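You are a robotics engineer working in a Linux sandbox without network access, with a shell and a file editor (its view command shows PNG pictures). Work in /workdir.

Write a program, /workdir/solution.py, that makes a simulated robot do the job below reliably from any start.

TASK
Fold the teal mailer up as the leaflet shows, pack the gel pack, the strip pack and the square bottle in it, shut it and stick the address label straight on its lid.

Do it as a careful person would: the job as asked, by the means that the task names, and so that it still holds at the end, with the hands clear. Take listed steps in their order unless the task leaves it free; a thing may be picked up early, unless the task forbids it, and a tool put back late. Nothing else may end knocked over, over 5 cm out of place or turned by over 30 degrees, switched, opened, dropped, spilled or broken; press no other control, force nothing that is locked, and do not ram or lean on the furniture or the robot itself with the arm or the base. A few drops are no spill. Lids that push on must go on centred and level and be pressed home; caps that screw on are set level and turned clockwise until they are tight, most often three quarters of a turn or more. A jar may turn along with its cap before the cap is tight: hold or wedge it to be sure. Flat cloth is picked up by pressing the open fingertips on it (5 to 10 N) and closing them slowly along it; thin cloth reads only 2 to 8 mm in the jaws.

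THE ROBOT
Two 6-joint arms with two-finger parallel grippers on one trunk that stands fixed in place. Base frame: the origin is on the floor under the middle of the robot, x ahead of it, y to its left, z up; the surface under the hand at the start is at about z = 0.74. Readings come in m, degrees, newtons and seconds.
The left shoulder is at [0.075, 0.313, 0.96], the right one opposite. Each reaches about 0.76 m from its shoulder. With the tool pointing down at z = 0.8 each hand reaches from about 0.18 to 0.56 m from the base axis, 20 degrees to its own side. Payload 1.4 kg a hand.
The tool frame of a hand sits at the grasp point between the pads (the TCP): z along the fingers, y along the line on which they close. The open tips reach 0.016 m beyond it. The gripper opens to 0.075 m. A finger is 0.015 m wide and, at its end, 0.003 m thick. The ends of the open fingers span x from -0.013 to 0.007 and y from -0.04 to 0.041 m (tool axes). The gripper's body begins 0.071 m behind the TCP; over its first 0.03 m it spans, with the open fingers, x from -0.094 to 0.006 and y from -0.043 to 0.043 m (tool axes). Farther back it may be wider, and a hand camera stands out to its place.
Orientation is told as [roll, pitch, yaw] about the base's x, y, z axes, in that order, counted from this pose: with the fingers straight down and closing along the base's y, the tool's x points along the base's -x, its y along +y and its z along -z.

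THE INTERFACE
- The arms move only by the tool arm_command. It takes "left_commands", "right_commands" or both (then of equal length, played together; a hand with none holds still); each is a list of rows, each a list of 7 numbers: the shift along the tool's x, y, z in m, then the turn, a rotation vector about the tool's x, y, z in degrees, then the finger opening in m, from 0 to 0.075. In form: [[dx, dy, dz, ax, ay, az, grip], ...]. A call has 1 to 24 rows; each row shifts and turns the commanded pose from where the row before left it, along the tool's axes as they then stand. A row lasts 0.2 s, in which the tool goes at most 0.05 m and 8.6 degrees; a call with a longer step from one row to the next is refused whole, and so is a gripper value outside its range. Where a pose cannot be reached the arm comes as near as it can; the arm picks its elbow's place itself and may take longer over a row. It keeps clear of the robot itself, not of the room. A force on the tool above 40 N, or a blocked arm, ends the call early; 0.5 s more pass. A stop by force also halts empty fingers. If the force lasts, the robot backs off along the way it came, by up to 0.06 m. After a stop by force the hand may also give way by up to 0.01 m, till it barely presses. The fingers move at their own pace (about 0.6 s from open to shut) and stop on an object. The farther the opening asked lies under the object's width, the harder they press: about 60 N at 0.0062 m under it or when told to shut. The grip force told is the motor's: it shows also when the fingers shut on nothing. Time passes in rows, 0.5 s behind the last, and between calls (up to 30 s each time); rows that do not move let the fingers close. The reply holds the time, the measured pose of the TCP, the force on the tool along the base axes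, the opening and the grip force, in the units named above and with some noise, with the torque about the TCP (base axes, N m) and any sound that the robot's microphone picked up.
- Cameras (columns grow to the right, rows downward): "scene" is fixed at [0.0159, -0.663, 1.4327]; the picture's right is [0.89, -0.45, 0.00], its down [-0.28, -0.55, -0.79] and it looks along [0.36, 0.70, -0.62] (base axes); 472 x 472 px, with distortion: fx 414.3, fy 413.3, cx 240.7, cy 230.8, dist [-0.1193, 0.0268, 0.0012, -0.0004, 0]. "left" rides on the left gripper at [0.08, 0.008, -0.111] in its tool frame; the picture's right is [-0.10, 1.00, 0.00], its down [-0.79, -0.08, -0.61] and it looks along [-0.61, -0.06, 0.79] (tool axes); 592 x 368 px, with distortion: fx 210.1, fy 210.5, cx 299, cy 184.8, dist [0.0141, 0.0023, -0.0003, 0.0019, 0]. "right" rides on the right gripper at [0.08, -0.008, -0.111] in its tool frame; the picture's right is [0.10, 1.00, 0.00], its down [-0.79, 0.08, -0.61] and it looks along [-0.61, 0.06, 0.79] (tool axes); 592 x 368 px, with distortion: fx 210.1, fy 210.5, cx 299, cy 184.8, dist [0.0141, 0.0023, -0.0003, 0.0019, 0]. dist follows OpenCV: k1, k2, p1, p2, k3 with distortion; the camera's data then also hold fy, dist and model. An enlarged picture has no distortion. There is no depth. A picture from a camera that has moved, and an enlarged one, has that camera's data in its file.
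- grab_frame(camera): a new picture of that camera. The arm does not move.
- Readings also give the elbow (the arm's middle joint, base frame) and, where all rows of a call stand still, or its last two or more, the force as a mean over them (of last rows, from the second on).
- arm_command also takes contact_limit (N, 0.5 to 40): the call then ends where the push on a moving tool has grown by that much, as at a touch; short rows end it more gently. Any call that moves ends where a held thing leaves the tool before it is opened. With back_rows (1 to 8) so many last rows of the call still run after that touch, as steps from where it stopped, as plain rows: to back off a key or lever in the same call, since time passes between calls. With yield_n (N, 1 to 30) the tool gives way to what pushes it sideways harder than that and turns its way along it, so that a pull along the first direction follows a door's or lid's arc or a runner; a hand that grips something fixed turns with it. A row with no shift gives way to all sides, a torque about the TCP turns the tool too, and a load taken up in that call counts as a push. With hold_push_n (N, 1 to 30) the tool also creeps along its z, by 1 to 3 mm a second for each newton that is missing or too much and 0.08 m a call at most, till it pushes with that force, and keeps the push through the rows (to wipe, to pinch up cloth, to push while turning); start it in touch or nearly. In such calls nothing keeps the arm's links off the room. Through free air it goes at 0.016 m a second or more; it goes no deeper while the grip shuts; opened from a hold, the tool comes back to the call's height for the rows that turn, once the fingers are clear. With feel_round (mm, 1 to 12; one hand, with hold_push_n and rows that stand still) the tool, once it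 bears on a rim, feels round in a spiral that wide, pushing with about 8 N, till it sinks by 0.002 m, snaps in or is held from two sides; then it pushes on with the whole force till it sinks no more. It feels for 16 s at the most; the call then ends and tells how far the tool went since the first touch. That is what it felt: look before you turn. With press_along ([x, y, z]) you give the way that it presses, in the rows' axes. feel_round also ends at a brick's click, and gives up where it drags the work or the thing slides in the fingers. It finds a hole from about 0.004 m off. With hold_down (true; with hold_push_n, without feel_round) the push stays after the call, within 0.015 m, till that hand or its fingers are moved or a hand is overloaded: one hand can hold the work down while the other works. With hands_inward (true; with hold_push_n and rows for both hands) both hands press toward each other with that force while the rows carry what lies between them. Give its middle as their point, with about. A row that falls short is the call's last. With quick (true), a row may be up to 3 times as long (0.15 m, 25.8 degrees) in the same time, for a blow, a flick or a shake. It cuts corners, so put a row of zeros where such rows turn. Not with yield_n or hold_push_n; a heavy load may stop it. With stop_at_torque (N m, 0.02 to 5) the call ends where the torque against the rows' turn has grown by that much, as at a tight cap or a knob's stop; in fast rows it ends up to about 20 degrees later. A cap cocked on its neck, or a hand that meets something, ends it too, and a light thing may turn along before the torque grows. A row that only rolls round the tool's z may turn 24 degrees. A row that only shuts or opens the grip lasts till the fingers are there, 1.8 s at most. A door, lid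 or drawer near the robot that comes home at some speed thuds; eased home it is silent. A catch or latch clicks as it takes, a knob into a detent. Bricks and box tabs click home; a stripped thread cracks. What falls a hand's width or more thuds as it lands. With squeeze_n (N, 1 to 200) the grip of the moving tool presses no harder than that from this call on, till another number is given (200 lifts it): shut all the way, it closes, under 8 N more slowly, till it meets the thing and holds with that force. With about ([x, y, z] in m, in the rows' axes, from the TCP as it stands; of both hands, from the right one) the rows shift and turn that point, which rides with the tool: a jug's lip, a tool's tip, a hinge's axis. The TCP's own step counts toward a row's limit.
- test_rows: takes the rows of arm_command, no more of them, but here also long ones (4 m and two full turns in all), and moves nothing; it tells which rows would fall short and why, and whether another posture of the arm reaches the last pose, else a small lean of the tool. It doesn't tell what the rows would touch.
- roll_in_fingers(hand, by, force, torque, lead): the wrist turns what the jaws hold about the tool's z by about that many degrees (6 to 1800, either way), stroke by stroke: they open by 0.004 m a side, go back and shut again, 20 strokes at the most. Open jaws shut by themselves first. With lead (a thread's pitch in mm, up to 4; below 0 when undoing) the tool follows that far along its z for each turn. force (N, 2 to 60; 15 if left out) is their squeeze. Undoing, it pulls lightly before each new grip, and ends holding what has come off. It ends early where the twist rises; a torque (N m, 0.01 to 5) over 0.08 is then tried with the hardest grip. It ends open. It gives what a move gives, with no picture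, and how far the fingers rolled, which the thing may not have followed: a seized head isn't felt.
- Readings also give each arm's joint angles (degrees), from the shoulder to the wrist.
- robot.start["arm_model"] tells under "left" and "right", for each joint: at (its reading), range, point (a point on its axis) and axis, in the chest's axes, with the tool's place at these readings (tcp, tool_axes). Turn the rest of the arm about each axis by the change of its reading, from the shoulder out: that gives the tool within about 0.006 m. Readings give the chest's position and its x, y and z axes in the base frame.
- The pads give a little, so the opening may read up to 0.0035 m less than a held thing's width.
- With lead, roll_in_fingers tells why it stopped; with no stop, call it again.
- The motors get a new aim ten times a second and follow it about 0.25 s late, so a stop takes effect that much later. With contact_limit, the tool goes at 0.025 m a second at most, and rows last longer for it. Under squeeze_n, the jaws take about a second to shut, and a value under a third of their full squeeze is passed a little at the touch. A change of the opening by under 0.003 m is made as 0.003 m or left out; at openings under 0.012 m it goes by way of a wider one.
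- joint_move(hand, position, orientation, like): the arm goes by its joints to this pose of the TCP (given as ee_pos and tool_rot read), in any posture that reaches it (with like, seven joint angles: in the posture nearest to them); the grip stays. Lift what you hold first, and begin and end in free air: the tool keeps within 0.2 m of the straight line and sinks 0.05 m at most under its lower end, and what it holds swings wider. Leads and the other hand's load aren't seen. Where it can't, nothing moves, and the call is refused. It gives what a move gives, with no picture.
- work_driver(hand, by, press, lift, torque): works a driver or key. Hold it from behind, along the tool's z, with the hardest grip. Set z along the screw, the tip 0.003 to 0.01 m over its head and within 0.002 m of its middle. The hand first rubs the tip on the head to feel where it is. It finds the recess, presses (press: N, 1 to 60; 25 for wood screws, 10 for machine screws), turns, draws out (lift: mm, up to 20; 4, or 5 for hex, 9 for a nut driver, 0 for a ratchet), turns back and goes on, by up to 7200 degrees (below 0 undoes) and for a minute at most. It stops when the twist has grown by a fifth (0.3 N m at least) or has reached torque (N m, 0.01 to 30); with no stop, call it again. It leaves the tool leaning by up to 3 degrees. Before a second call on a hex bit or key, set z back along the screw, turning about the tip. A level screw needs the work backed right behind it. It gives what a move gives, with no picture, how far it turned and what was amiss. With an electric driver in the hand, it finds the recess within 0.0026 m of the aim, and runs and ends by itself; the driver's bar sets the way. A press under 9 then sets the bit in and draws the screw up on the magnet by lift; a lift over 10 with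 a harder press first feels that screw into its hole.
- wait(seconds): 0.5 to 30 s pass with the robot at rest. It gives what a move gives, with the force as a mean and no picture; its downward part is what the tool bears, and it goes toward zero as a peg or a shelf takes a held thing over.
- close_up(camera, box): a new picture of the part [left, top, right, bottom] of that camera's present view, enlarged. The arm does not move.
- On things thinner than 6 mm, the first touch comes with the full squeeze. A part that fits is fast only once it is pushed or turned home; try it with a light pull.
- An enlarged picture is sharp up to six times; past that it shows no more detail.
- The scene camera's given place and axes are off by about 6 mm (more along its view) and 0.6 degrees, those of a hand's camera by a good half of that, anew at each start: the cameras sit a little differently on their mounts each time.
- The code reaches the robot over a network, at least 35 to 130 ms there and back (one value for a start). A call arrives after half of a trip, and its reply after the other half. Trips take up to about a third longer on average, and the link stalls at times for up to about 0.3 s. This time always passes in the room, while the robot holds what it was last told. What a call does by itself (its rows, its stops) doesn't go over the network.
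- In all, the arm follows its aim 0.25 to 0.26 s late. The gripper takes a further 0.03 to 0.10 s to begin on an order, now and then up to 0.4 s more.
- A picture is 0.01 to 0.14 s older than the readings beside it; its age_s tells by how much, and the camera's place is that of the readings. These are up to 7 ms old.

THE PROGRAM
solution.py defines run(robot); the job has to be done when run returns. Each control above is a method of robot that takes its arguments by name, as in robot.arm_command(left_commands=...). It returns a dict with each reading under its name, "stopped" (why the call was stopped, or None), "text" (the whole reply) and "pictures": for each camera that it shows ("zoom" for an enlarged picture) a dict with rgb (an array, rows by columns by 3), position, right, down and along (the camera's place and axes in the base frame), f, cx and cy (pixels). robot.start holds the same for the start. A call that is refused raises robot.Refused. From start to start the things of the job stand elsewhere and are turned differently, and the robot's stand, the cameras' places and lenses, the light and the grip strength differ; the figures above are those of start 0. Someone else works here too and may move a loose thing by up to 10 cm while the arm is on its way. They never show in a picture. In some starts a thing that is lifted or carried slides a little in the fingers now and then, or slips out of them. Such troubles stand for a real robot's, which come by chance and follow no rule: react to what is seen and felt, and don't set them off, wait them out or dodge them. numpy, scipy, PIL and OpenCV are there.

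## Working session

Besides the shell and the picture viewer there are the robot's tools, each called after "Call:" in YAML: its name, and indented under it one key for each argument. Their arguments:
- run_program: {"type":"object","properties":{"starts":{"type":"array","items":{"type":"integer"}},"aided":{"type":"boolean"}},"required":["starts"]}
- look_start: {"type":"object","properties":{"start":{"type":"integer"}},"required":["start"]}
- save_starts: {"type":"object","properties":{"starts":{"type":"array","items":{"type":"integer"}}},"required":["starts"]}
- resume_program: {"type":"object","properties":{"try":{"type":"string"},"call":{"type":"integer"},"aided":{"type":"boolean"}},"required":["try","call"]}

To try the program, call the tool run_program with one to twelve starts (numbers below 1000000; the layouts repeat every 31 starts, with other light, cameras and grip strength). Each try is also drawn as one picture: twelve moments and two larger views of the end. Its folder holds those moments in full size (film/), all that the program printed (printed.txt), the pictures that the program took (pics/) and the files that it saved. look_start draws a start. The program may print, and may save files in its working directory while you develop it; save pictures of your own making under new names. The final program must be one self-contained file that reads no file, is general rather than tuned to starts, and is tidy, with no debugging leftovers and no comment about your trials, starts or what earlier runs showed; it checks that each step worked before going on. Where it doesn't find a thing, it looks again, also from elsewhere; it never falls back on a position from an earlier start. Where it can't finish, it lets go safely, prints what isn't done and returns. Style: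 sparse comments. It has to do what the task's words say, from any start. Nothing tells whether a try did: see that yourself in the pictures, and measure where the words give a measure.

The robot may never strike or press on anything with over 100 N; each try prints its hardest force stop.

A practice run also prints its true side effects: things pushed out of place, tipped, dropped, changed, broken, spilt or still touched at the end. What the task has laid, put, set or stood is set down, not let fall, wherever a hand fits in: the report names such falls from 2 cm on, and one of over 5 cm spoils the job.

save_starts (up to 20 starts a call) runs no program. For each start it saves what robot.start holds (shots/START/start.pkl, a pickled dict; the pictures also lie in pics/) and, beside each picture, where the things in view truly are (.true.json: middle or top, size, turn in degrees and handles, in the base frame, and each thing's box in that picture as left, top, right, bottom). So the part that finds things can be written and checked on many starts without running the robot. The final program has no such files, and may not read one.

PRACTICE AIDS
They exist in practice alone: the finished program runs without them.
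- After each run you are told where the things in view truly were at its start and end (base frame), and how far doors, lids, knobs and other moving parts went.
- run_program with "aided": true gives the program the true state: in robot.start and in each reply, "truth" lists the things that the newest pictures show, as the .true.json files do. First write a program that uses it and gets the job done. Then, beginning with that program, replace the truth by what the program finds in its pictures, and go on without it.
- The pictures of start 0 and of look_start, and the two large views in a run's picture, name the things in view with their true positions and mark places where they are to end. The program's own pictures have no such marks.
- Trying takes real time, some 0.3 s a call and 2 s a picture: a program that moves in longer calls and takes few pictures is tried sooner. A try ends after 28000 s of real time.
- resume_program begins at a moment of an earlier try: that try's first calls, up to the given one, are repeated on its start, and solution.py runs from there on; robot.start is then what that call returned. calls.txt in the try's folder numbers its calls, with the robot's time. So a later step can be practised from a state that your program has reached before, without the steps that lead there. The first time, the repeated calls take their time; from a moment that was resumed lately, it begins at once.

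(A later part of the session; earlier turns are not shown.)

```bash
cd /workdir && ls && ls src dev exp | head -100 && wc -l src/*.py dev/*.py && cat src/a_geom.py src/b_arm.py
```

```text
dev
exp
pics
runs
shots
solution.py
src
start0
dev:
build.py
calib.pkl
calib.py
calib2.py
devtools.py
dry.py
geom.py
lib.py
logs.sh
mont.py
old_f_fold.py
old_sweep.py
rect.py
show.sh
summ.py
sysid.py
sysid2.py
sysid3.py
t.py
tips.py
top.py
trunk.py

exp:
e1.py
e10.py
e11.py
e12.py
e13.py
e14.py
e15.py
e16.py
e17.py
e18.py
e19.py
e2.py
e20.py
e21.py
e22.py
e23.py
e24.py
e25.py
e26.py
e27.py
e28.py
e29.py
e3.py
e30.py
e31.py
e4.py
e5.py
e6.py
e7.py
e8.py
e9.py

src:
a_geom.py
b_arm.py
c_model.py
c_room.py
d_sight.py
e_job.py
f_fold.py
   84 src/a_geom.py
  182 src/b_arm.py
   75 src/c_model.py
  122 src/c_room.py
  285 src/d_sight.py
  170 src/e_job.py
  282 src/f_fold.py
    7 dev/build.py
   68 dev/calib.py
   36 dev/calib2.py
  107 dev/devtools.py
   41 dev/dry.py
   20 dev/geom.py
   15 dev/lib.py
   13 dev/mont.py
  127 dev/old_f_fold.py
  155 dev/old_sweep.py
   16 dev/rect.py
   13 dev/summ.py
   20 dev/sysid.py
   16 dev/sysid2.py
   24 dev/sysid3.py
   13 dev/t.py
   24 dev/tips.py
   11 dev/top.py
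   21 dev/trunk.py
 1947 total
"""Folds the teal mailer, packs it, shuts it and labels it. Lengths in mm, angles in degrees."""
import cv2
import numpy as np
from scipy.optimize import least_squares
from scipy.spatial import ConvexHull, cKDTree
from scipy.spatial.transform import Rotation

X, Y, Z = np.eye(3)
DOWN = np.diag([-1.0, 1.0, -1.0])
TABLE = 740.0


class Failure(Exception):
    pass


# ---------------------------------------------------------------- geometry

def vec(*a):
    return np.array(a, float)


def unit(v):
    v = np.asarray(v, float)
    return v / np.maximum(np.linalg.norm(v, axis=-1, keepdims=True), 1e-12)


def sin(a):
    return np.sin(np.radians(a))


def cos(a):
    return np.cos(np.radians(a))


def bearing(v):
    return float(np.degrees(np.arctan2(v[1], v[0])))


def wrap(a, period=360.0):
    return (a + period / 2) % period - period / 2


def turn(rotvec):
    return cv2.Rodrigues(np.radians(np.asarray(rotvec, float)))[0]


def rotvec(R):
    return Rotation.from_matrix(R[:3, :3]).as_rotvec(degrees=True)


def pose(p=(0, 0, 0), R=None):
    T = np.eye(4)
    T[:3, 3] = p
    if R is not None:
        T[:3, :3] = R[:3, :3]
    return T


def inv(T):
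    return pose(-T[:3, :3].T @ T[:3, 3], T[:3, :3].T)


def apply(T, points):
    return np.asarray(points, float) @ T[:3, :3].T + T[:3, 3]


def about(point, rv):
    R = turn(rv)
    return pose(point - R @ point, R)


def flat(x, y, yaw, z=TABLE):
    return pose((x, y, z), turn(Z * yaw))


def shifted(T, d):
    return pose(T[:3, 3] + d, T)


def blend(A, B, t):
    return pose(A[:3, 3] + t * (B[:3, 3] - A[:3, 3]), A[:3, :3] @ turn(t * rotvec(inv(A) @ B)))


# ---------------------------------------------------------------- arms

WRIST = vec(-44.0, 0, -166.3)
TIP = vec(0, 0, 16.0)
UPPER, FORE, FORE_RISE, DROP = 264.0, np.hypot(245, 60), bearing((245, 60)), 74.0
LOW = vec(-140, -88, 20, -88, -88, -118)
HIGH = vec(140, 118, 175, 88, 88, 118)
STIFFNESS = vec(80, 80, 80, 10, 11, 10) * np.radians(1000)
FRICTION = vec(0.24, 0.54, 0.45, 0.31, 0.37, 0.33)
SIDE = {'left': 1, 'right': -1}


def forward(side, q):
    """Pose of the fingertips for joint angles q."""
    pitch, rise = q[1] + q[2] + q[3] - 180, 90 + FORE_RISE - q[1] - q[2]
    r = 20 + UPPER * sin(q[1]) + FORE * cos(rise) - DROP * sin(pitch)
    z = 960 + UPPER * cos(q[1]) + FORE * sin(rise) - DROP * cos(pitch)
    R = turn(Z * q[0]) @ turn(Y * pitch) @ turn(X * q[4]) @ turn(Z * q[5]) @ DOWN
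    return pose(vec(60 + r * cos(q[0]), 300 * side + r * sin(q[0]), z) + R @ (TIP - WRIST), R)


def inverse(side, T):
    """Joint angles for a fingertip pose, and the room left to the nearest limit."""
    w = apply(T, WRIST - TIP) - (60, 300 * side, 960)
    swing = bearing(w)
    R = turn(-Z * swing) @ T[:3, :3] @ DOWN
    pitch = bearing((R[2, 2], R[0, 2]))
    lean = -np.degrees(np.arcsin(np.clip(R[1, 2], -1, 1)))
    r, z = np.hypot(w[0], w[1]) - 20 + DROP * sin(pitch), w[2] + DROP * cos(pitch)
    d = np.hypot(r, z)
    up = bearing((r, z)) + np.degrees(np.arccos(min(1, (UPPER ** 2 + d * d - FORE ** 2) / (2 * UPPER * d))))
    rise = bearing((r - UPPER * cos(up), z - UPPER * sin(up)))
    q = vec(swing, 90 - up, FORE_RISE + up - rise, pitch + 90 - FORE_RISE + rise, lean, bearing((R[1, 1], R[1, 0])))
    return q, min((q - LOW).min(), (HIGH - q).min()) + min(0, UPPER + FORE - d)


def levers(side, q):
    """The torque on each joint for a unit push of the fingertips along x, y and z."""
    return np.array([forward(side, q + d)[:3, 3] - forward(side, q)[:3, 3] for d in np.eye(6) / 100]) * np.degrees(100)


def bent(side, T, push):
    """The pose to command so that the fingertips push like this at T."""
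    q = inverse(side, T)[0]
    return forward(side, q + levers(side, q) @ push / STIFFNESS)


class Aim:
    """A waypoint: the fingertips' pose, their opening, their push and the folds that will have changed by then."""

    def __init__(self, T, grip=None, push=(0, 0, 0), folds=None):
        self.T, self.grip, self.push, self.folds = T, grip, np.array(push, float), folds or {}


class Arm:
    """One arm. Its poses are those of the point between the fingertips."""

    def __init__(self, name, reading):
        self.name, self.side = name, SIDE[name]
        self.bias, self.slack = np.zeros(6), np.zeros(6)
        self.note(reading)
        self.grip = min(75.0, self.width)
        self.restart(self.read)

    def note(self, reading):
        R = Rotation.from_euler('xyz', reading[self.name + '_tool_rot'], degrees=True).as_matrix() @ DOWN
        self.read = pose(np.array(reading[self.name + '_ee_pos']) * 1000, R) @ pose(TIP)
        self.width = reading[self.name + '_grip_width'] * 1000

    def restart(self, T):
        self.sent, self.wanted, self.push = T, T, np.zeros(3)

    def to_true(self, T, bias=None):
        q = inverse(self.side, T)[0]
        return forward(self.side, q + (self.bias if bias is None else bias)) @ inv(forward(self.side, q)) @ T

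    def to_read(self, T):
        return self.to_true(T, -self.bias)

    def room(self, T):
        return inverse(self.side, self.to_read(T))[1]

    @property
    def at(self):
        return self.to_true(self.read)

    @property
    def goal(self):
        return self.to_true(self.wanted)

    @property
    def force(self):
        """The push of the fingertips, from how far the soft joints have given."""
        q = inverse(self.side, self.read)[0]
        given = inverse(self.side, self.sent)[0] - q
        A = levers(self.side, q) / (STIFFNESS * FRICTION)[:, None]
        return np.linalg.lstsq(A, given / FRICTION, rcond=None)[0]

    def commands(self, stations):
        """Poses to command so that the joints, with their give and friction, pass through these stations."""
        last, out = inverse(self.side, self.read)[0], []
        for T, grip, push in stations:
            q, room = inverse(self.side, T)
            if room < -1:
                raise Failure(f'the {self.name} arm cannot reach far enough')
            self.slack, last = np.clip(self.slack + (q - last) / 0.25, -1, 1), q
            give = levers(self.side, q) @ push / STIFFNESS if push.any() else 0
            out.append((forward(self.side, np.clip(q + FRICTION * self.slack + give, LOW, HIGH)), grip))
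        return out


def row(A, B, grip):
    step = pose(TIP) @ inv(A) @ B @ pose(-TIP)
    return [*map(float, step[:3, 3] / 1000), *map(float, rotvec(step)), float(np.clip(grip, 0, 75)) / 1000]


def rows_needed(A, B, speed, spin):
    step = row(A, B, 0)
    return max(np.linalg.norm(step[:3]) * 5000 / speed, np.linalg.norm(step[3:6]) * 5 / spin)


class Body:
    """Sends fingertip paths of one or both arms to the robot."""

    def __init__(self, robot):
        self.robot = robot
        self.left, self.right = Arm('left', robot.start), Arm('right', robot.start)

    def note(self, reply):
        self.left.note(reply)
        self.right.note(reply)
        return reply

    def move(self, paths, speed=150, spin=32, rest=0, **options):
        """paths: arm -> list of poses or aims; the lists are played in step."""
        stations = {arm: [(arm.wanted, arm.grip, arm.push)] for arm in paths}
        for k in range(max(map(len, paths.values()))):
            legs, n = {}, 1
            for arm, path in paths.items():
                A, g, f = stations[arm][-1]
                aim = path[min(k, len(path) - 1)]
                aim = aim if isinstance(aim, Aim) else Aim(aim)
                B = arm.to_read(aim.T)
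                n = max(n, rows_needed(A, B, speed, spin), np.linalg.norm(aim.push - f) / 3)
                legs[arm] = A, B, g, g if aim.grip is None else aim.grip, f, aim.push
            n = int(np.ceil(n - 1e-6))
            for arm, (A, B, g, h, f, e) in legs.items():
                stations[arm] += [(blend(A, B, t), g + (h - g) * t, f + (e - f) * t) for t in np.arange(1, n + 1) / n]
        tracks = {arm: [(arm.sent, arm.grip)] + arm.commands(s[1:] + s[-1:] * rest) for arm, s in stations.items()}
        rows = {arm: [] for arm in paths}
        for i in range(1, len(next(iter(tracks.values())))):
            n = int(max(rows_needed(t[i - 1][0], t[i][0], 240, 42) for t in tracks.values())) + 1
            for arm, t in tracks.items():
                steps = [blend(t[i - 1][0], t[i][0], j / n) for j in range(n + 1)]
                rows[arm] += [row(A, B, t[i][1]) for A, B in zip(steps, steps[1:])]
        for arm in paths:
            arm.sent, (arm.wanted, arm.grip, arm.push) = tracks[arm][-1][0], stations[arm][-1]
        for i in range(0, len(rows[arm]), 24):
            part = {arm.name + '_commands': r[i:i + 24] for arm, r in rows.items()}
            reply = self.note(self.robot.arm_command(**part, **options))
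            if reply['stopped']:
                for arm in paths:
                    arm.restart(arm.read)
                break
            if 'out of reach' in reply['text']:
                raise Failure('a hand cannot reach far enough')
        return reply

    def jump(self, arm, T):
        """A move by the joints, which also renews the commanded pose."""
        goal = arm.to_read(T)
        angles = Rotation.from_matrix(goal[:3, :3] @ DOWN).as_euler('xyz', degrees=True)
        try:
            reply = self.robot.joint_move(hand=arm.name, position=(apply(goal, -TIP) / 1000).tolist(),
                                          orientation=angles.tolist())
        except self.robot.Refused:
            return False
        self.note(reply)
        arm.restart(arm.read if reply['stopped'] else goal)
        return not reply['stopped']
```

```bash
cd /workdir && cat src/c_model.py src/c_room.py src/d_sight.py
```

```text
# ---------------------------------------------------------------- the mailer
# Its frame: origin under the middle of the floor, x to the right, y toward the lid.

HALF = 1.5


def mirrored(half):
    return half + [(-x, y) for x, y in half[::-1]]


def die_cut():
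    """name -> (parent, point on the crease, outward direction, outline) in the flat blank."""
    ear = [(95, 56.8), (139.5, 56.8), (143.3, 61), (143.3, 93), (119, 107.3), (95, 109)]
    wing = [(87, 114.3), (92, 114.7), (100, 117.3), (110, 124.5), (120, 135), (128.5, 146.5), (135, 157),
            (135, 191.7), (87, 208.8)]
    flap = [(81.8, 216), (81.8, 246), (80, 254.5), (75.4, 260.7), (69.2, 265), (61, 267)]
    panels = {'floor': (None, (0, 0), (0, 0), mirrored([(98.3, -54), (98.3, 54)])),
              'front': ('floor', (0, -54), (0, -1), mirrored([(95, -111.3), (95, -54)])),
              'back': ('floor', (0, 54), (0, 1), mirrored([(95, 54), (95, 112)])),
              'lid': ('back', (0, 112), (0, 1), mirrored([(87, 112), (87, 216)])),
              'flap': ('lid', (0, 216), (0, 1), mirrored(flap))}
    for s in (1, -1):
        parts = {'front ear': ('front', 95, [(x, -y) for x, y in ear[::-1]]),
                 'back ear': ('back', 95, ear),
                 'wing': ('lid', 87, wing),
                 'outer': ('floor', 98.3, [(98.3, -55), (156.3, -55), (156.3, 55), (98.3, 55)]),
                 'top': (('outer', s), 156.3, [(156.3, -51), (163, -50.7), (163, 50.7), (156.3, 51)]),
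                 'inner': (('top', s), 163, [(163, -50.7), (218.1, -48.4), (218.1, 48.4), (163, 50.7)])}
        for name, (parent, at, outline) in parts.items():
            panels[name, s] = parent, (s * at, 0), (s, 0), [(s * x, y) for x, y in outline[::s]]
    return {name: (parent, vec(*at, HALF), vec(*out, 0), np.array([(*p, HALF) for p in outline]))
            for name, (parent, at, out, outline) in panels.items()}


PANELS = die_cut()
NAMES = list(PANELS)
CREASES = NAMES[1:]


def frames(angles):
    """Where the folds take each panel, in the mailer's frame."""
    out = {'floor': np.eye(4)}
    for name in CREASES:
        parent, at, outward, _ = PANELS[name]
        out[name] = out[parent] @ about(at, vec(outward[1], -outward[0], 0) * angles.get(name, 0))
    return out


def cut_edges(step=4.0):
    """Points along the cut edges: panel index, place and outward direction."""
    found = []
    for k, (name, (_, _, _, outline)) in enumerate(PANELS.items()):
        for a, b in zip(outline, np.roll(outline, -1, 0)):
            n, d = int(np.linalg.norm(b - a) / step), unit(b - a)
            out = vec(d[1], -d[0], 0)
            for t in (np.arange(n) + 0.5) / max(n, 1):
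                p = a + t * (b - a)
                joined = any(cv2.pointPolygonTest(o[3][:, :2].astype('f4'), tuple((p + out / 2)[:2]), False) >= 0
                             for o in PANELS.values())
                notch, tab = name == 'front' and abs(p[0]) < 12, abs(p[0]) > 218 and 16 < abs(p[1]) < 40
                if not (joined or notch or tab):
                    found.append((k, p, out))
    for s in (1, -1):
        for t in (1, -1):
            for y in (21, 26, 31, 36):
                found += [(0, vec(s * 88.8, t * y, HALF), s * X), (0, vec(s * 93.6, t * y, HALF), -s * X)]
            found += [(0, vec(s * 91.2, t * 16.8, HALF), t * Y), (0, vec(s * 91.2, t * 39.6, HALF), -t * Y)]
    for a in (30, 60, 90, 120, 150):
        found.append((1, vec(10.4 * cos(a), 10.4 * sin(a) - 111.3, HALF), -vec(cos(a), sin(a), 0)))
    return [np.array(column) for column in zip(*found)]


EDGE_PANEL, EDGE_AT, EDGE_OUT = cut_edges()


def panel_points(outline, step=6.0):
    rim = [a + t * (b - a) for a, b in zip(outline, np.roll(outline, -1, 0))
           for t in np.arange(0, 1, step / np.linalg.norm(b - a))]
    low, high = outline.min(0), outline.max(0)
    inside = [(x, y, HALF) for x in np.arange(low[0] + 4, high[0], 9) for y in np.arange(low[1] + 4, high[1], 9)
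              if cv2.pointPolygonTest(outline[:, :2].astype('f4'), (x, y), False) > 0]
    return np.array(rim + inside)


POINTS = {name: panel_points(panel[3]) for name, panel in PANELS.items()}


# ---------------------------------------------------------------- room for the hands

NOTHING = np.zeros((0, 3))


def block(xs, ys, zs):
    return np.array([(x, y, z) for x in xs for y in ys for z in zs], float)


def solid(T, size, step=10.0):
    """Points that fill a cuboid."""
    return apply(T, block(*(np.linspace(-s / 2, s / 2, int(s / step) + 2) for s in size)))


CASING = [block((-94, 6), (-48, 48), (-117, -80)), block((-76, -12), (-32, 32), (-215, -117)),
          block((66, 100), (-22, 22), (-150, -115)), block((-20, 70), (-8, 8), (-140, -120))]
FINGER_CUTS = [block((x, 6), (0, t), (z,)) for z, x, t in ((0, -6, 3), (-22, -24, 8), (-45, -48, 18), (-62, -92, 27),
                                                           (-80, -94, 28))]
FINGER = [np.vstack(pair) for pair in zip(FINGER_CUTS, FINGER_CUTS[1:])]
CASING_FACES, FINGER_FACES = ([np.unique(ConvexHull(part).equations.round(6), axis=0) for part in parts]
                              for parts in (CASING, FINGER))
CASING_POINTS = np.unique(np.vstack([(p[:, None] + p).reshape(-1, 3) / 2 for p in CASING]), axis=0)
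BULK, BULK_RADII = np.array([(87, -8, -136), (-44, -6, -195), (-37, -2, -59)]), vec(31, 52, 88)


def fingers(width):
    return [(part + Y * width / 2) * (1, s, 1) for s in (1, -1) for part in FINGER]


def hand_points(T, width):
    return apply(T, np.vstack([CASING_POINTS] + fingers(width)))


def outside(faces, p):
    return min((p @ H[:, :3].T + H[:, 3]).max(1).min() for H in faces) if len(p) else 50.0


def hand_gaps(T, width, points):
    """How far the nearest of the points lies from the gripper's casing and from its fingers."""
    p = apply(inv(T), points)
    p = p[(abs(p - (0, 0, -105)) < (130, 90, 140)).all(1)]
    near = p[(p[:, 2] > -100) & (p[:, 0] < 30)]
    return (outside(CASING_FACES, p[p[:, 2] < -50]),
            outside(FINGER_FACES, np.c_[near[:, 0], abs(near[:, 1]) - width / 2, near[:, 2]]))


def link_points(side, T):
    """Points along the middle of the wrist's motor, the wrist and the forearm."""
    q = inverse(side, T)[0]
    out, wrist = vec(cos(q[0]), sin(q[0]), 0), apply(T, WRIST - TIP)
    pitch = q[1] + q[2] + q[3] - 180
    knuckle = wrist + DROP * (out * sin(pitch) + Z * cos(pitch))
    elbow = vec(60, 300 * side, 960) + out * (20 + UPPER * sin(q[1])) + Z * UPPER * cos(q[1])
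    motor = wrist + 65 * (out * cos(pitch) - Z * sin(pitch))
    return np.vstack([np.linspace(motor, wrist, 3), (wrist + knuckle) / 2, np.linspace(knuckle, elbow, 8)])


class Posture:
    """An arm as an obstacle."""

    def __init__(self, side, T, width):
        self.T, self.width, self.points, self.links = T, width, hand_points(T, width), link_points(side, T)

    def gap(self, other):
        gaps = [np.linalg.norm(self.links[:, None] - other.links, axis=2).min() - 100]
        for a, b in ((self, other), (other, self)):
            gaps += [*hand_gaps(a.T, a.width, b.points), np.linalg.norm(a.points[:, None] - b.links, axis=2).min() - 52]
        return min(gaps)

    def link_gap(self, points):
        return np.linalg.norm(self.links[:7, None] - points[::3], axis=2).min(initial=90) - 40

    def table_gap(self):
        z = self.points[:, 2] - TABLE
        upper = apply(inv(self.T), self.points)[:, 2] < -30
        return min(z[upper].min(), self.links[:, 2].min() - TABLE - 45)

    def trunk_gap(self):
        x, y, z = apply(self.T, BULK).T
        gaps = [np.linalg.norm(np.maximum(v, 0), axis=0) + np.minimum(v.max(0), 0)
                for v in (np.array([x - 150, z - 845]), np.array([x - 100, abs(abs(y) - 300) - 40, z - 962]))]
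        return (np.minimum(*gaps) - BULK_RADII).min()


def search(misses, usual, spread, tries=24):
    """The values within the spread that miss least, with a slight liking for the usual ones."""
    usual, spread = np.array(usual, float), np.array(spread, float)

    def residuals(u):
        return np.r_[misses(usual + u * spread), 0.25 * u]

    def cost(u):
        return np.square(residuals(u)).sum()

    best = np.zeros(len(usual))
    if cost(best) > 0.02:
        best = least_squares(residuals, best, jac=lambda u: slopes(residuals, u), bounds=(-1, 1), max_nfev=10,
                             ftol=0.02).x
    if cost(best) > 1:
        guess = min(np.random.default_rng(0).uniform(-0.8, 0.8, (tries, len(usual))), key=cost)
        best = min(best, least_squares(residuals, guess, jac=lambda u: slopes(residuals, u), bounds=(-1, 1),
                                       max_nfev=10, ftol=0.02).x, key=cost)
    return usual + best * spread


def slopes(function, x, step=0.03):
    here = function(x)
    return np.array([function(x + d) - here for d in np.eye(len(x)) * step]).T / step


# ---------------------------------------------------------------- seeing

def given_pose(picture):
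    u, _, v = np.linalg.svd(np.array([picture['right'], picture['down'], picture['along']]).T)
    return pose(np.array(picture['position']) * 1000, u @ v)


def sample(image, uv):
    uv = np.clip(uv, -50, 5000).astype('f4')
    grid = uv if uv.ndim == 3 else uv[None]
    out = cv2.remap(image, grid[..., 0], grid[..., 1], cv2.INTER_LINEAR, borderMode=cv2.BORDER_REPLICATE)
    return out if uv.ndim == 3 else out[0]


class Shot:
    def __init__(self, camera, picture, body):
        self.camera, self.picture = camera, picture
        self.rgb = np.asarray(picture['rgb'], 'f4')
        r, g, b = cv2.split(self.rgb)
        self.teal = g - r - np.maximum(0, b - g)
        self.light = (r + g + b) / 3
        self.card = (cv2.blur(self.teal, (3, 3)) > 0.2 * cv2.blur(g, (3, 3)) + 3).astype('f4')
        self.vote = self.card - ((r > 1.1 * b) & (self.light > 80))
        self.given = given_pose(picture)
        self.hands = {arm.name: (arm.read, arm.width) for arm in (body.left, body.right)}
        self.T = self.given

    def project(self, points, T=None):
        c = self.picture
        d = apply(inv(self.T if T is None else T), points)
        z = np.maximum(d[..., 2], 1)
        x, y = d[..., 0] / z, d[..., 1] / z
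        k1, k2, p1, p2, _ = c.get('dist', [0] * 5)
        r2 = np.minimum(x * x + y * y, 3.5)
        g = 1 + k1 * r2 + k2 * r2 * r2
        return np.stack([c['f'] * (x * g + 2 * p1 * x * y + p2 * (r2 + 2 * np.minimum(x * x, 4))) + c['cx'],
                         c.get('fy', c['f']) * (y * g + p1 * (r2 + 2 * np.minimum(y * y, 4)) + 2 * p2 * x * y)
                         + c['cy']], -1)

    def rays(self, uv):
        c = self.picture
        K = np.array([[c['f'], 0, c['cx']], [0, c.get('fy', c['f']), c['cy']], [0, 0, 1]])
        xy = cv2.undistortPoints(np.asarray(uv, float).reshape(-1, 1, 2), K, np.array(c.get('dist', [0.0] * 5)))[:, 0]
        return np.c_[xy, np.ones(len(xy))] @ self.T[:3, :3].T

    def on_level(self, uv, z):
        d = self.rays(uv)
        return self.T[:3, 3] + d * ((z - self.T[2, 3]) / d[:, 2:])

    def overlap(self, place, folds):
        """How well the mailer, placed and folded like this, would cover the teal in the picture and not the table."""
        mask = np.zeros(self.teal.shape, 'u1')
        for name, T in frames(folds).items():
            corners = apply(place @ T, PANELS[name][3])
            if apply(inv(self.T), corners)[:, 2].min() > 20:
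                cv2.fillConvexPoly(mask, np.round(self.project(corners)).astype('i4'), 1)
        return (self.vote * mask).sum() / max(self.card.sum(), 0.05 * mask.size)

    def within(self, uv, border=4):
        h, w = self.teal.shape
        return (uv[..., 0] > border) & (uv[..., 0] < w - border) & (uv[..., 1] > border) & (uv[..., 1] < h - border)


def through_card(eye, points, placed, own):
    """Which points are hidden from the eye by another panel."""
    hidden = np.zeros(len(points), bool)
    for k, name in enumerate(NAMES):
        back = inv(placed[k])
        e, p = apply(back, eye), apply(back, points)
        t = (HALF - e[2]) / (p[:, 2] - e[2] + 1e-9)
        hit = e[:2] + t[:, None] * (p - e)[:, :2]
        corners = PANELS[name][3][:, :2]
        along = unit(np.roll(corners, -1, 0) - corners)
        normal = np.c_[along[:, 1], -along[:, 0]]
        inside = (hit @ normal.T - (corners * normal).sum(1)).max(1) < 2
        hidden |= inside & (t > 0) & (t < 1) & (own != k)
    return hidden


class Sight:
    """Keeps one estimate of the joint offsets, the camera mounts, the mailer's place and its folds."""
    BIAS = {'left': slice(0, 6), 'right': slice(6, 12)}
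    MOUNT = {'left': slice(12, 18), 'right': slice(18, 24), 'scene': slice(24, 30)}
    PLACE, FOLDS, SIZE = slice(30, 36), slice(36, 52), 52
    PLAY = vec(0.17, 0.1, 0.15, 0.2, 0.12, 0.25)

    def __init__(self, robot, body):
        self.robot, self.body = robot, body
        self.x = np.zeros(self.SIZE)
        spread = [1, 1, 1, 2, 2, 2.5] * 2 + [3, 3, 3, 0.4, 0.4, 0.4] * 2 + [7, 7, 12, 0.7, 0.7, 0.7] + [0.01] * 22
        self.P = np.diag(np.square(spread))
        self.mount = {name: inv(getattr(body, name).read) @ given_pose(robot.start['pictures'][name]) for name in SIDE}

    def place_of(self, x):
        px, py, yaw, lift, *tilt = x[self.PLACE]
        return flat(px, py, yaw, TABLE + lift) @ pose(R=turn((*tilt, 0)))

    @property
    def place(self):
        return self.place_of(self.x)

    @property
    def folds(self):
        return dict(zip(CREASES, self.x[self.FOLDS]))

    def reset(self, i, value, spread):
        self.P[i, :] = self.P[:, i] = 0
        self.x[i], self.P[i, i] = value, spread ** 2

    def expect(self, name, angle, spread):
        self.reset(self.FOLDS.start + CREASES.index(name), angle, spread)

    def expect_place(self, T, spread):
        for k, (value, scale) in enumerate(((T[0, 3], 1), (T[1, 3], 1), (bearing(T[:, 0]), 0.5))):
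            self.reset(self.PLACE.start + k, value, spread * scale)

    def camera_of(self, shot, x, play=0):
        m = x[self.MOUNT[shot.camera]]
        fix = pose(m[:3], turn(m[3:]))
        if shot.camera == 'scene':
            return shot.given @ fix
        hand = getattr(self.body, shot.camera).to_true(shot.hands[shot.camera][0], x[self.BIAS[shot.camera]] + play)
        return hand @ self.mount[shot.camera] @ fix

    def shoot(self, camera, box=None):
        if box is None:
            picture = self.robot.grab_frame(camera=camera)['pictures'][camera]
        else:
            picture = self.robot.close_up(camera=camera, box=[int(v) for v in box])['pictures']['zoom']
        shot = Shot(camera, picture, self.body)
        shot.T = self.camera_of(shot, self.x)
        return shot

    def zoom(self, camera, points, margin=8):
        """An enlarged picture around these points."""
        whole = Shot(camera, self.robot.start['pictures'][camera], self.body)
        uv = whole.project(points, self.camera_of(whole, self.x))
        size = np.array(whole.teal.shape[::-1])
        low, high = np.clip(uv.min(0) - margin, 0, size), np.clip(uv.max(0) + margin, 0, size)
        span = size * max(((high - low) / size).max(), 0.17)
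        if span[0] > 0.85 * size[0]:
            return self.shoot(camera)
        corner = np.clip((low + high - span) / 2, 0, size - span)
        return self.shoot(camera, [*corner, *(corner + span)])

    def hand_mask(self, shot, grow=5):
        mask = np.zeros(shot.teal.shape, 'u1')
        for name, (read, width) in shot.hands.items():
            T = getattr(self.body, name).to_true(read)
            for k, part in enumerate(CASING + fingers(width)):
                points = apply(T, part)
                if (name != shot.camera or k not in (1, 2, 3)) and apply(inv(shot.T), points)[:, 2].min() > 5:
                    cv2.fillConvexPoly(mask, cv2.convexHull(np.clip(shot.project(points), -3e3, 3e3).astype('i4')), 1)
        return cv2.dilate(mask, np.ones((grow, grow), 'u1')).astype('f4')

    def keep(self, x, P):
        self.x, self.P = x[:self.SIZE].copy(), P[:self.SIZE, :self.SIZE].copy()
        for name in SIDE:
            getattr(self.body, name).bias = self.x[self.BIAS[name]].copy()

    def see_fingertips(self, arm):
        """Finds how the camera sits on its mount from the tips of the open fingers."""
        tips = np.array([(4.5, s * (arm.width / 2 + 1), 0) for s in (1, -1)])
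        shot = self.zoom(arm.name, apply(arm.at, tips), 30)
        level = np.percentile(shot.rgb[..., 1], 70)
        dark = cv2.morphologyEx((cv2.blur(shot.rgb[..., 1], (3, 3)) < 0.6 * level).astype('u1'), cv2.MORPH_OPEN,
                                np.ones((5, 5), 'u1'))
        _, blobs = cv2.connectedComponents(dark)
        seen = []
        for tip in tips:
            end, root = shot.project(apply(arm.at, [tip, tip + (-4, np.sign(tip[1]) * 3, -28)]))
            u, v = np.clip(root, 0, np.array(dark.shape[::-1]) - 1).astype(int)
            pixels = np.argwhere(blobs == blobs[v, u])[:, ::-1]
            reach = pixels @ unit(end - root)
            seen.append(pixels[reach > reach.max() - 3].mean(0) + 2 * unit(end - root))
            if not dark[v, u] or np.linalg.norm(seen[-1] - end) > 0.085 * shot.picture['f']:
                return False

        def miss(x):
            return (shot.project(apply(arm.to_true(arm.read, x[self.BIAS[arm.name]]), tips),
                                 self.camera_of(shot, x)) - seen).ravel() / 1.5

        J = np.array([(miss(self.x + d) - miss(self.x)) * 100 for d in np.eye(self.SIZE) / 100]).T
        S = np.linalg.inv(J @ self.P @ J.T + np.eye(4))
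        if miss(self.x) @ S @ miss(self.x) > 25:
            return False
        gain = self.P @ J.T @ S
        self.keep(self.x - gain @ miss(self.x), self.P - gain @ J @ self.P)
        return True

    def find_blank(self, shots):
        """Searches the whole table for the flat blank; returns the share of it that was seen."""
        cell = 5.0
        gx, gy = np.meshgrid(np.arange(-150, 1100, cell), np.arange(-750, 750, cell), indexing='ij')
        votes, count = np.zeros(gx.shape, 'f4'), np.zeros(gx.shape, 'f4')
        for shot in shots:
            uv = shot.project(np.dstack([gx, gy, 0 * gx + TABLE]))
            vote = sample(shot.vote, uv) * shot.within(uv)
            votes, count = votes + vote, count + abs(vote)
        votes /= np.maximum(count, 1)
        best = 0, None
        for yaw in range(0, 360, 3):
            stencil = np.zeros((113, 113), 'f4')
            for panel in PANELS.values():
                corners = (panel[3] @ turn(Z * yaw).T)[:, 1::-1] / cell + 56
                cv2.fillConvexPoly(stencil, np.round(corners).astype('i4'), 1)
            _, score, _, (j, i) = cv2.minMaxLoc(cv2.matchTemplate(votes, stencil / stencil.sum(), cv2.TM_CCORR))
            if score > best[0]:
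                best = score, flat(gx[i + 56, 0], gy[0, j + 56], yaw)
        if best[1] is not None:
            self.expect_place(best[1], 20)
        return best[0]

    def panels_of(self, x):
        place = self.place_of(x)
        return np.array([place @ T for T in frames(dict(zip(CREASES, x[self.FOLDS]))).values()])

    def match_edges(self, shot, placed, reach):
        """Pairs visible points of the cut edges with edges in the picture."""
        eye = shot.T[:3, 3]
        T = placed[EDGE_PANEL]
        world = np.einsum('nij,nj->ni', T[:, :3, :3], EDGE_AT) + T[:, :3, 3]
        face = np.sign(((eye - world) * T[:, :3, 2]).sum(1))[:, None] * HALF
        local, world = EDGE_AT + face * Z, world + face * T[:, :3, 2]
        out = np.einsum('nij,nj->ni', T[:, :3, :3], EDGE_OUT)
        uv = shot.project(world)
        along = shot.project(world + np.cross(T[:, :3, 2], out)) - uv
        n = unit(np.c_[along[:, 1], -along[:, 0]])
        n *= np.sign(((shot.project(world + out) - uv) * n).sum(1))[:, None]
        ok = shot.within(uv) & ~through_card(eye, world, placed, EDGE_PANEL) & (sample(shot.masked, uv) < 0.5)
        steps = np.arange(-reach, reach + 0.1, 0.5)
        line, d = uv[:, None] + n[:, None] * steps[:, None], n[:, None]
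        drop = sample(shot.teal, line - d) - sample(shot.teal, line + d)
        fair = (sample(shot.card, line - 2.5 * d) > 0.5) & (sample(shot.card, line + 2.5 * d) < 0.5) \
            & (sample(shot.masked, line + 2 * d) < 0.5) & shot.within(line)
        k = (drop * fair * (1 - 0.4 * abs(steps) / reach)).argmax(1)
        peak = (drop * fair)[np.arange(len(k)), k]
        w = np.maximum(drop - peak[:, None] / 2, 0) * (abs(steps - steps[k][:, None]) < 2)
        found = uv + n * ((w * steps).sum(1) / (w.sum(1) + 1e-9))[:, None]
        shown = ok.sum()
        ok &= peak > 8
        return EDGE_PANEL[ok], local[ok], found[ok], n[ok], shown

    def fit(self, shots, reaches=(10, 7, 5, 3, 3)):
        """Fits the estimate to the pictures; returns the share of the visible outline that agrees."""
        size = self.SIZE + 6 * len(shots)
        x = prior = np.r_[self.x, np.zeros(size - self.SIZE)]
        weight = np.diag(np.r_[np.zeros(self.SIZE), np.tile(self.PLAY, len(shots)) ** -2.0])
        weight[:self.SIZE, :self.SIZE] = np.linalg.inv(self.P)

        def cameras(x):
            return [self.camera_of(shot, x, play) for shot, play in zip(shots, x[self.SIZE:].reshape(-1, 6))]

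        def misses(eyes, placed):
            out = []
            for shot, eye, (k, local, found, n, _) in zip(shots, eyes, pairs):
                world = np.einsum('nij,nj->ni', placed[k, :3, :3], local) + placed[k, :3, 3]
                out.append(((shot.project(world, eye) - found) * n).sum(1))
            return np.concatenate(out)

        for shot, eye in zip(shots, cameras(x)):
            shot.T = eye
            shot.masked = self.hand_mask(shot)
        for reach in reaches:
            eyes, placed = cameras(x), self.panels_of(x)
            for shot, eye in zip(shots, eyes):
                shot.T = eye
            pairs = [self.match_edges(shot, placed, reach) for shot in shots]
            r = misses(eyes, placed)
            J = np.array([(misses(eyes, self.panels_of(x + d)) if self.PLACE.start <= i < self.SIZE else
                           misses(cameras(x + d), placed)) - r for i, d in enumerate(np.eye(size) / 100)]).T * 100
            step = np.zeros(size)
            for scale in (reach, reach / 2, reach / 4, reach / 5):
                w = 1 / (1 + ((r + J @ step) / scale) ** 2) / (0.6 * reach) ** 2
                H = weight + J.T @ (J * w[:, None])
                step = -np.linalg.solve(H, weight @ (x - prior) + J.T @ (w * r))
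            x = x + step
        for shot, eye in zip(shots, cameras(x)):
            shot.T = eye
        share = (abs(r + J @ step) < 1.5).sum() / max(40, sum(pair[4] for pair in pairs))
        if share > 0.4:
            self.keep(x, np.linalg.inv(H))
        return share
```

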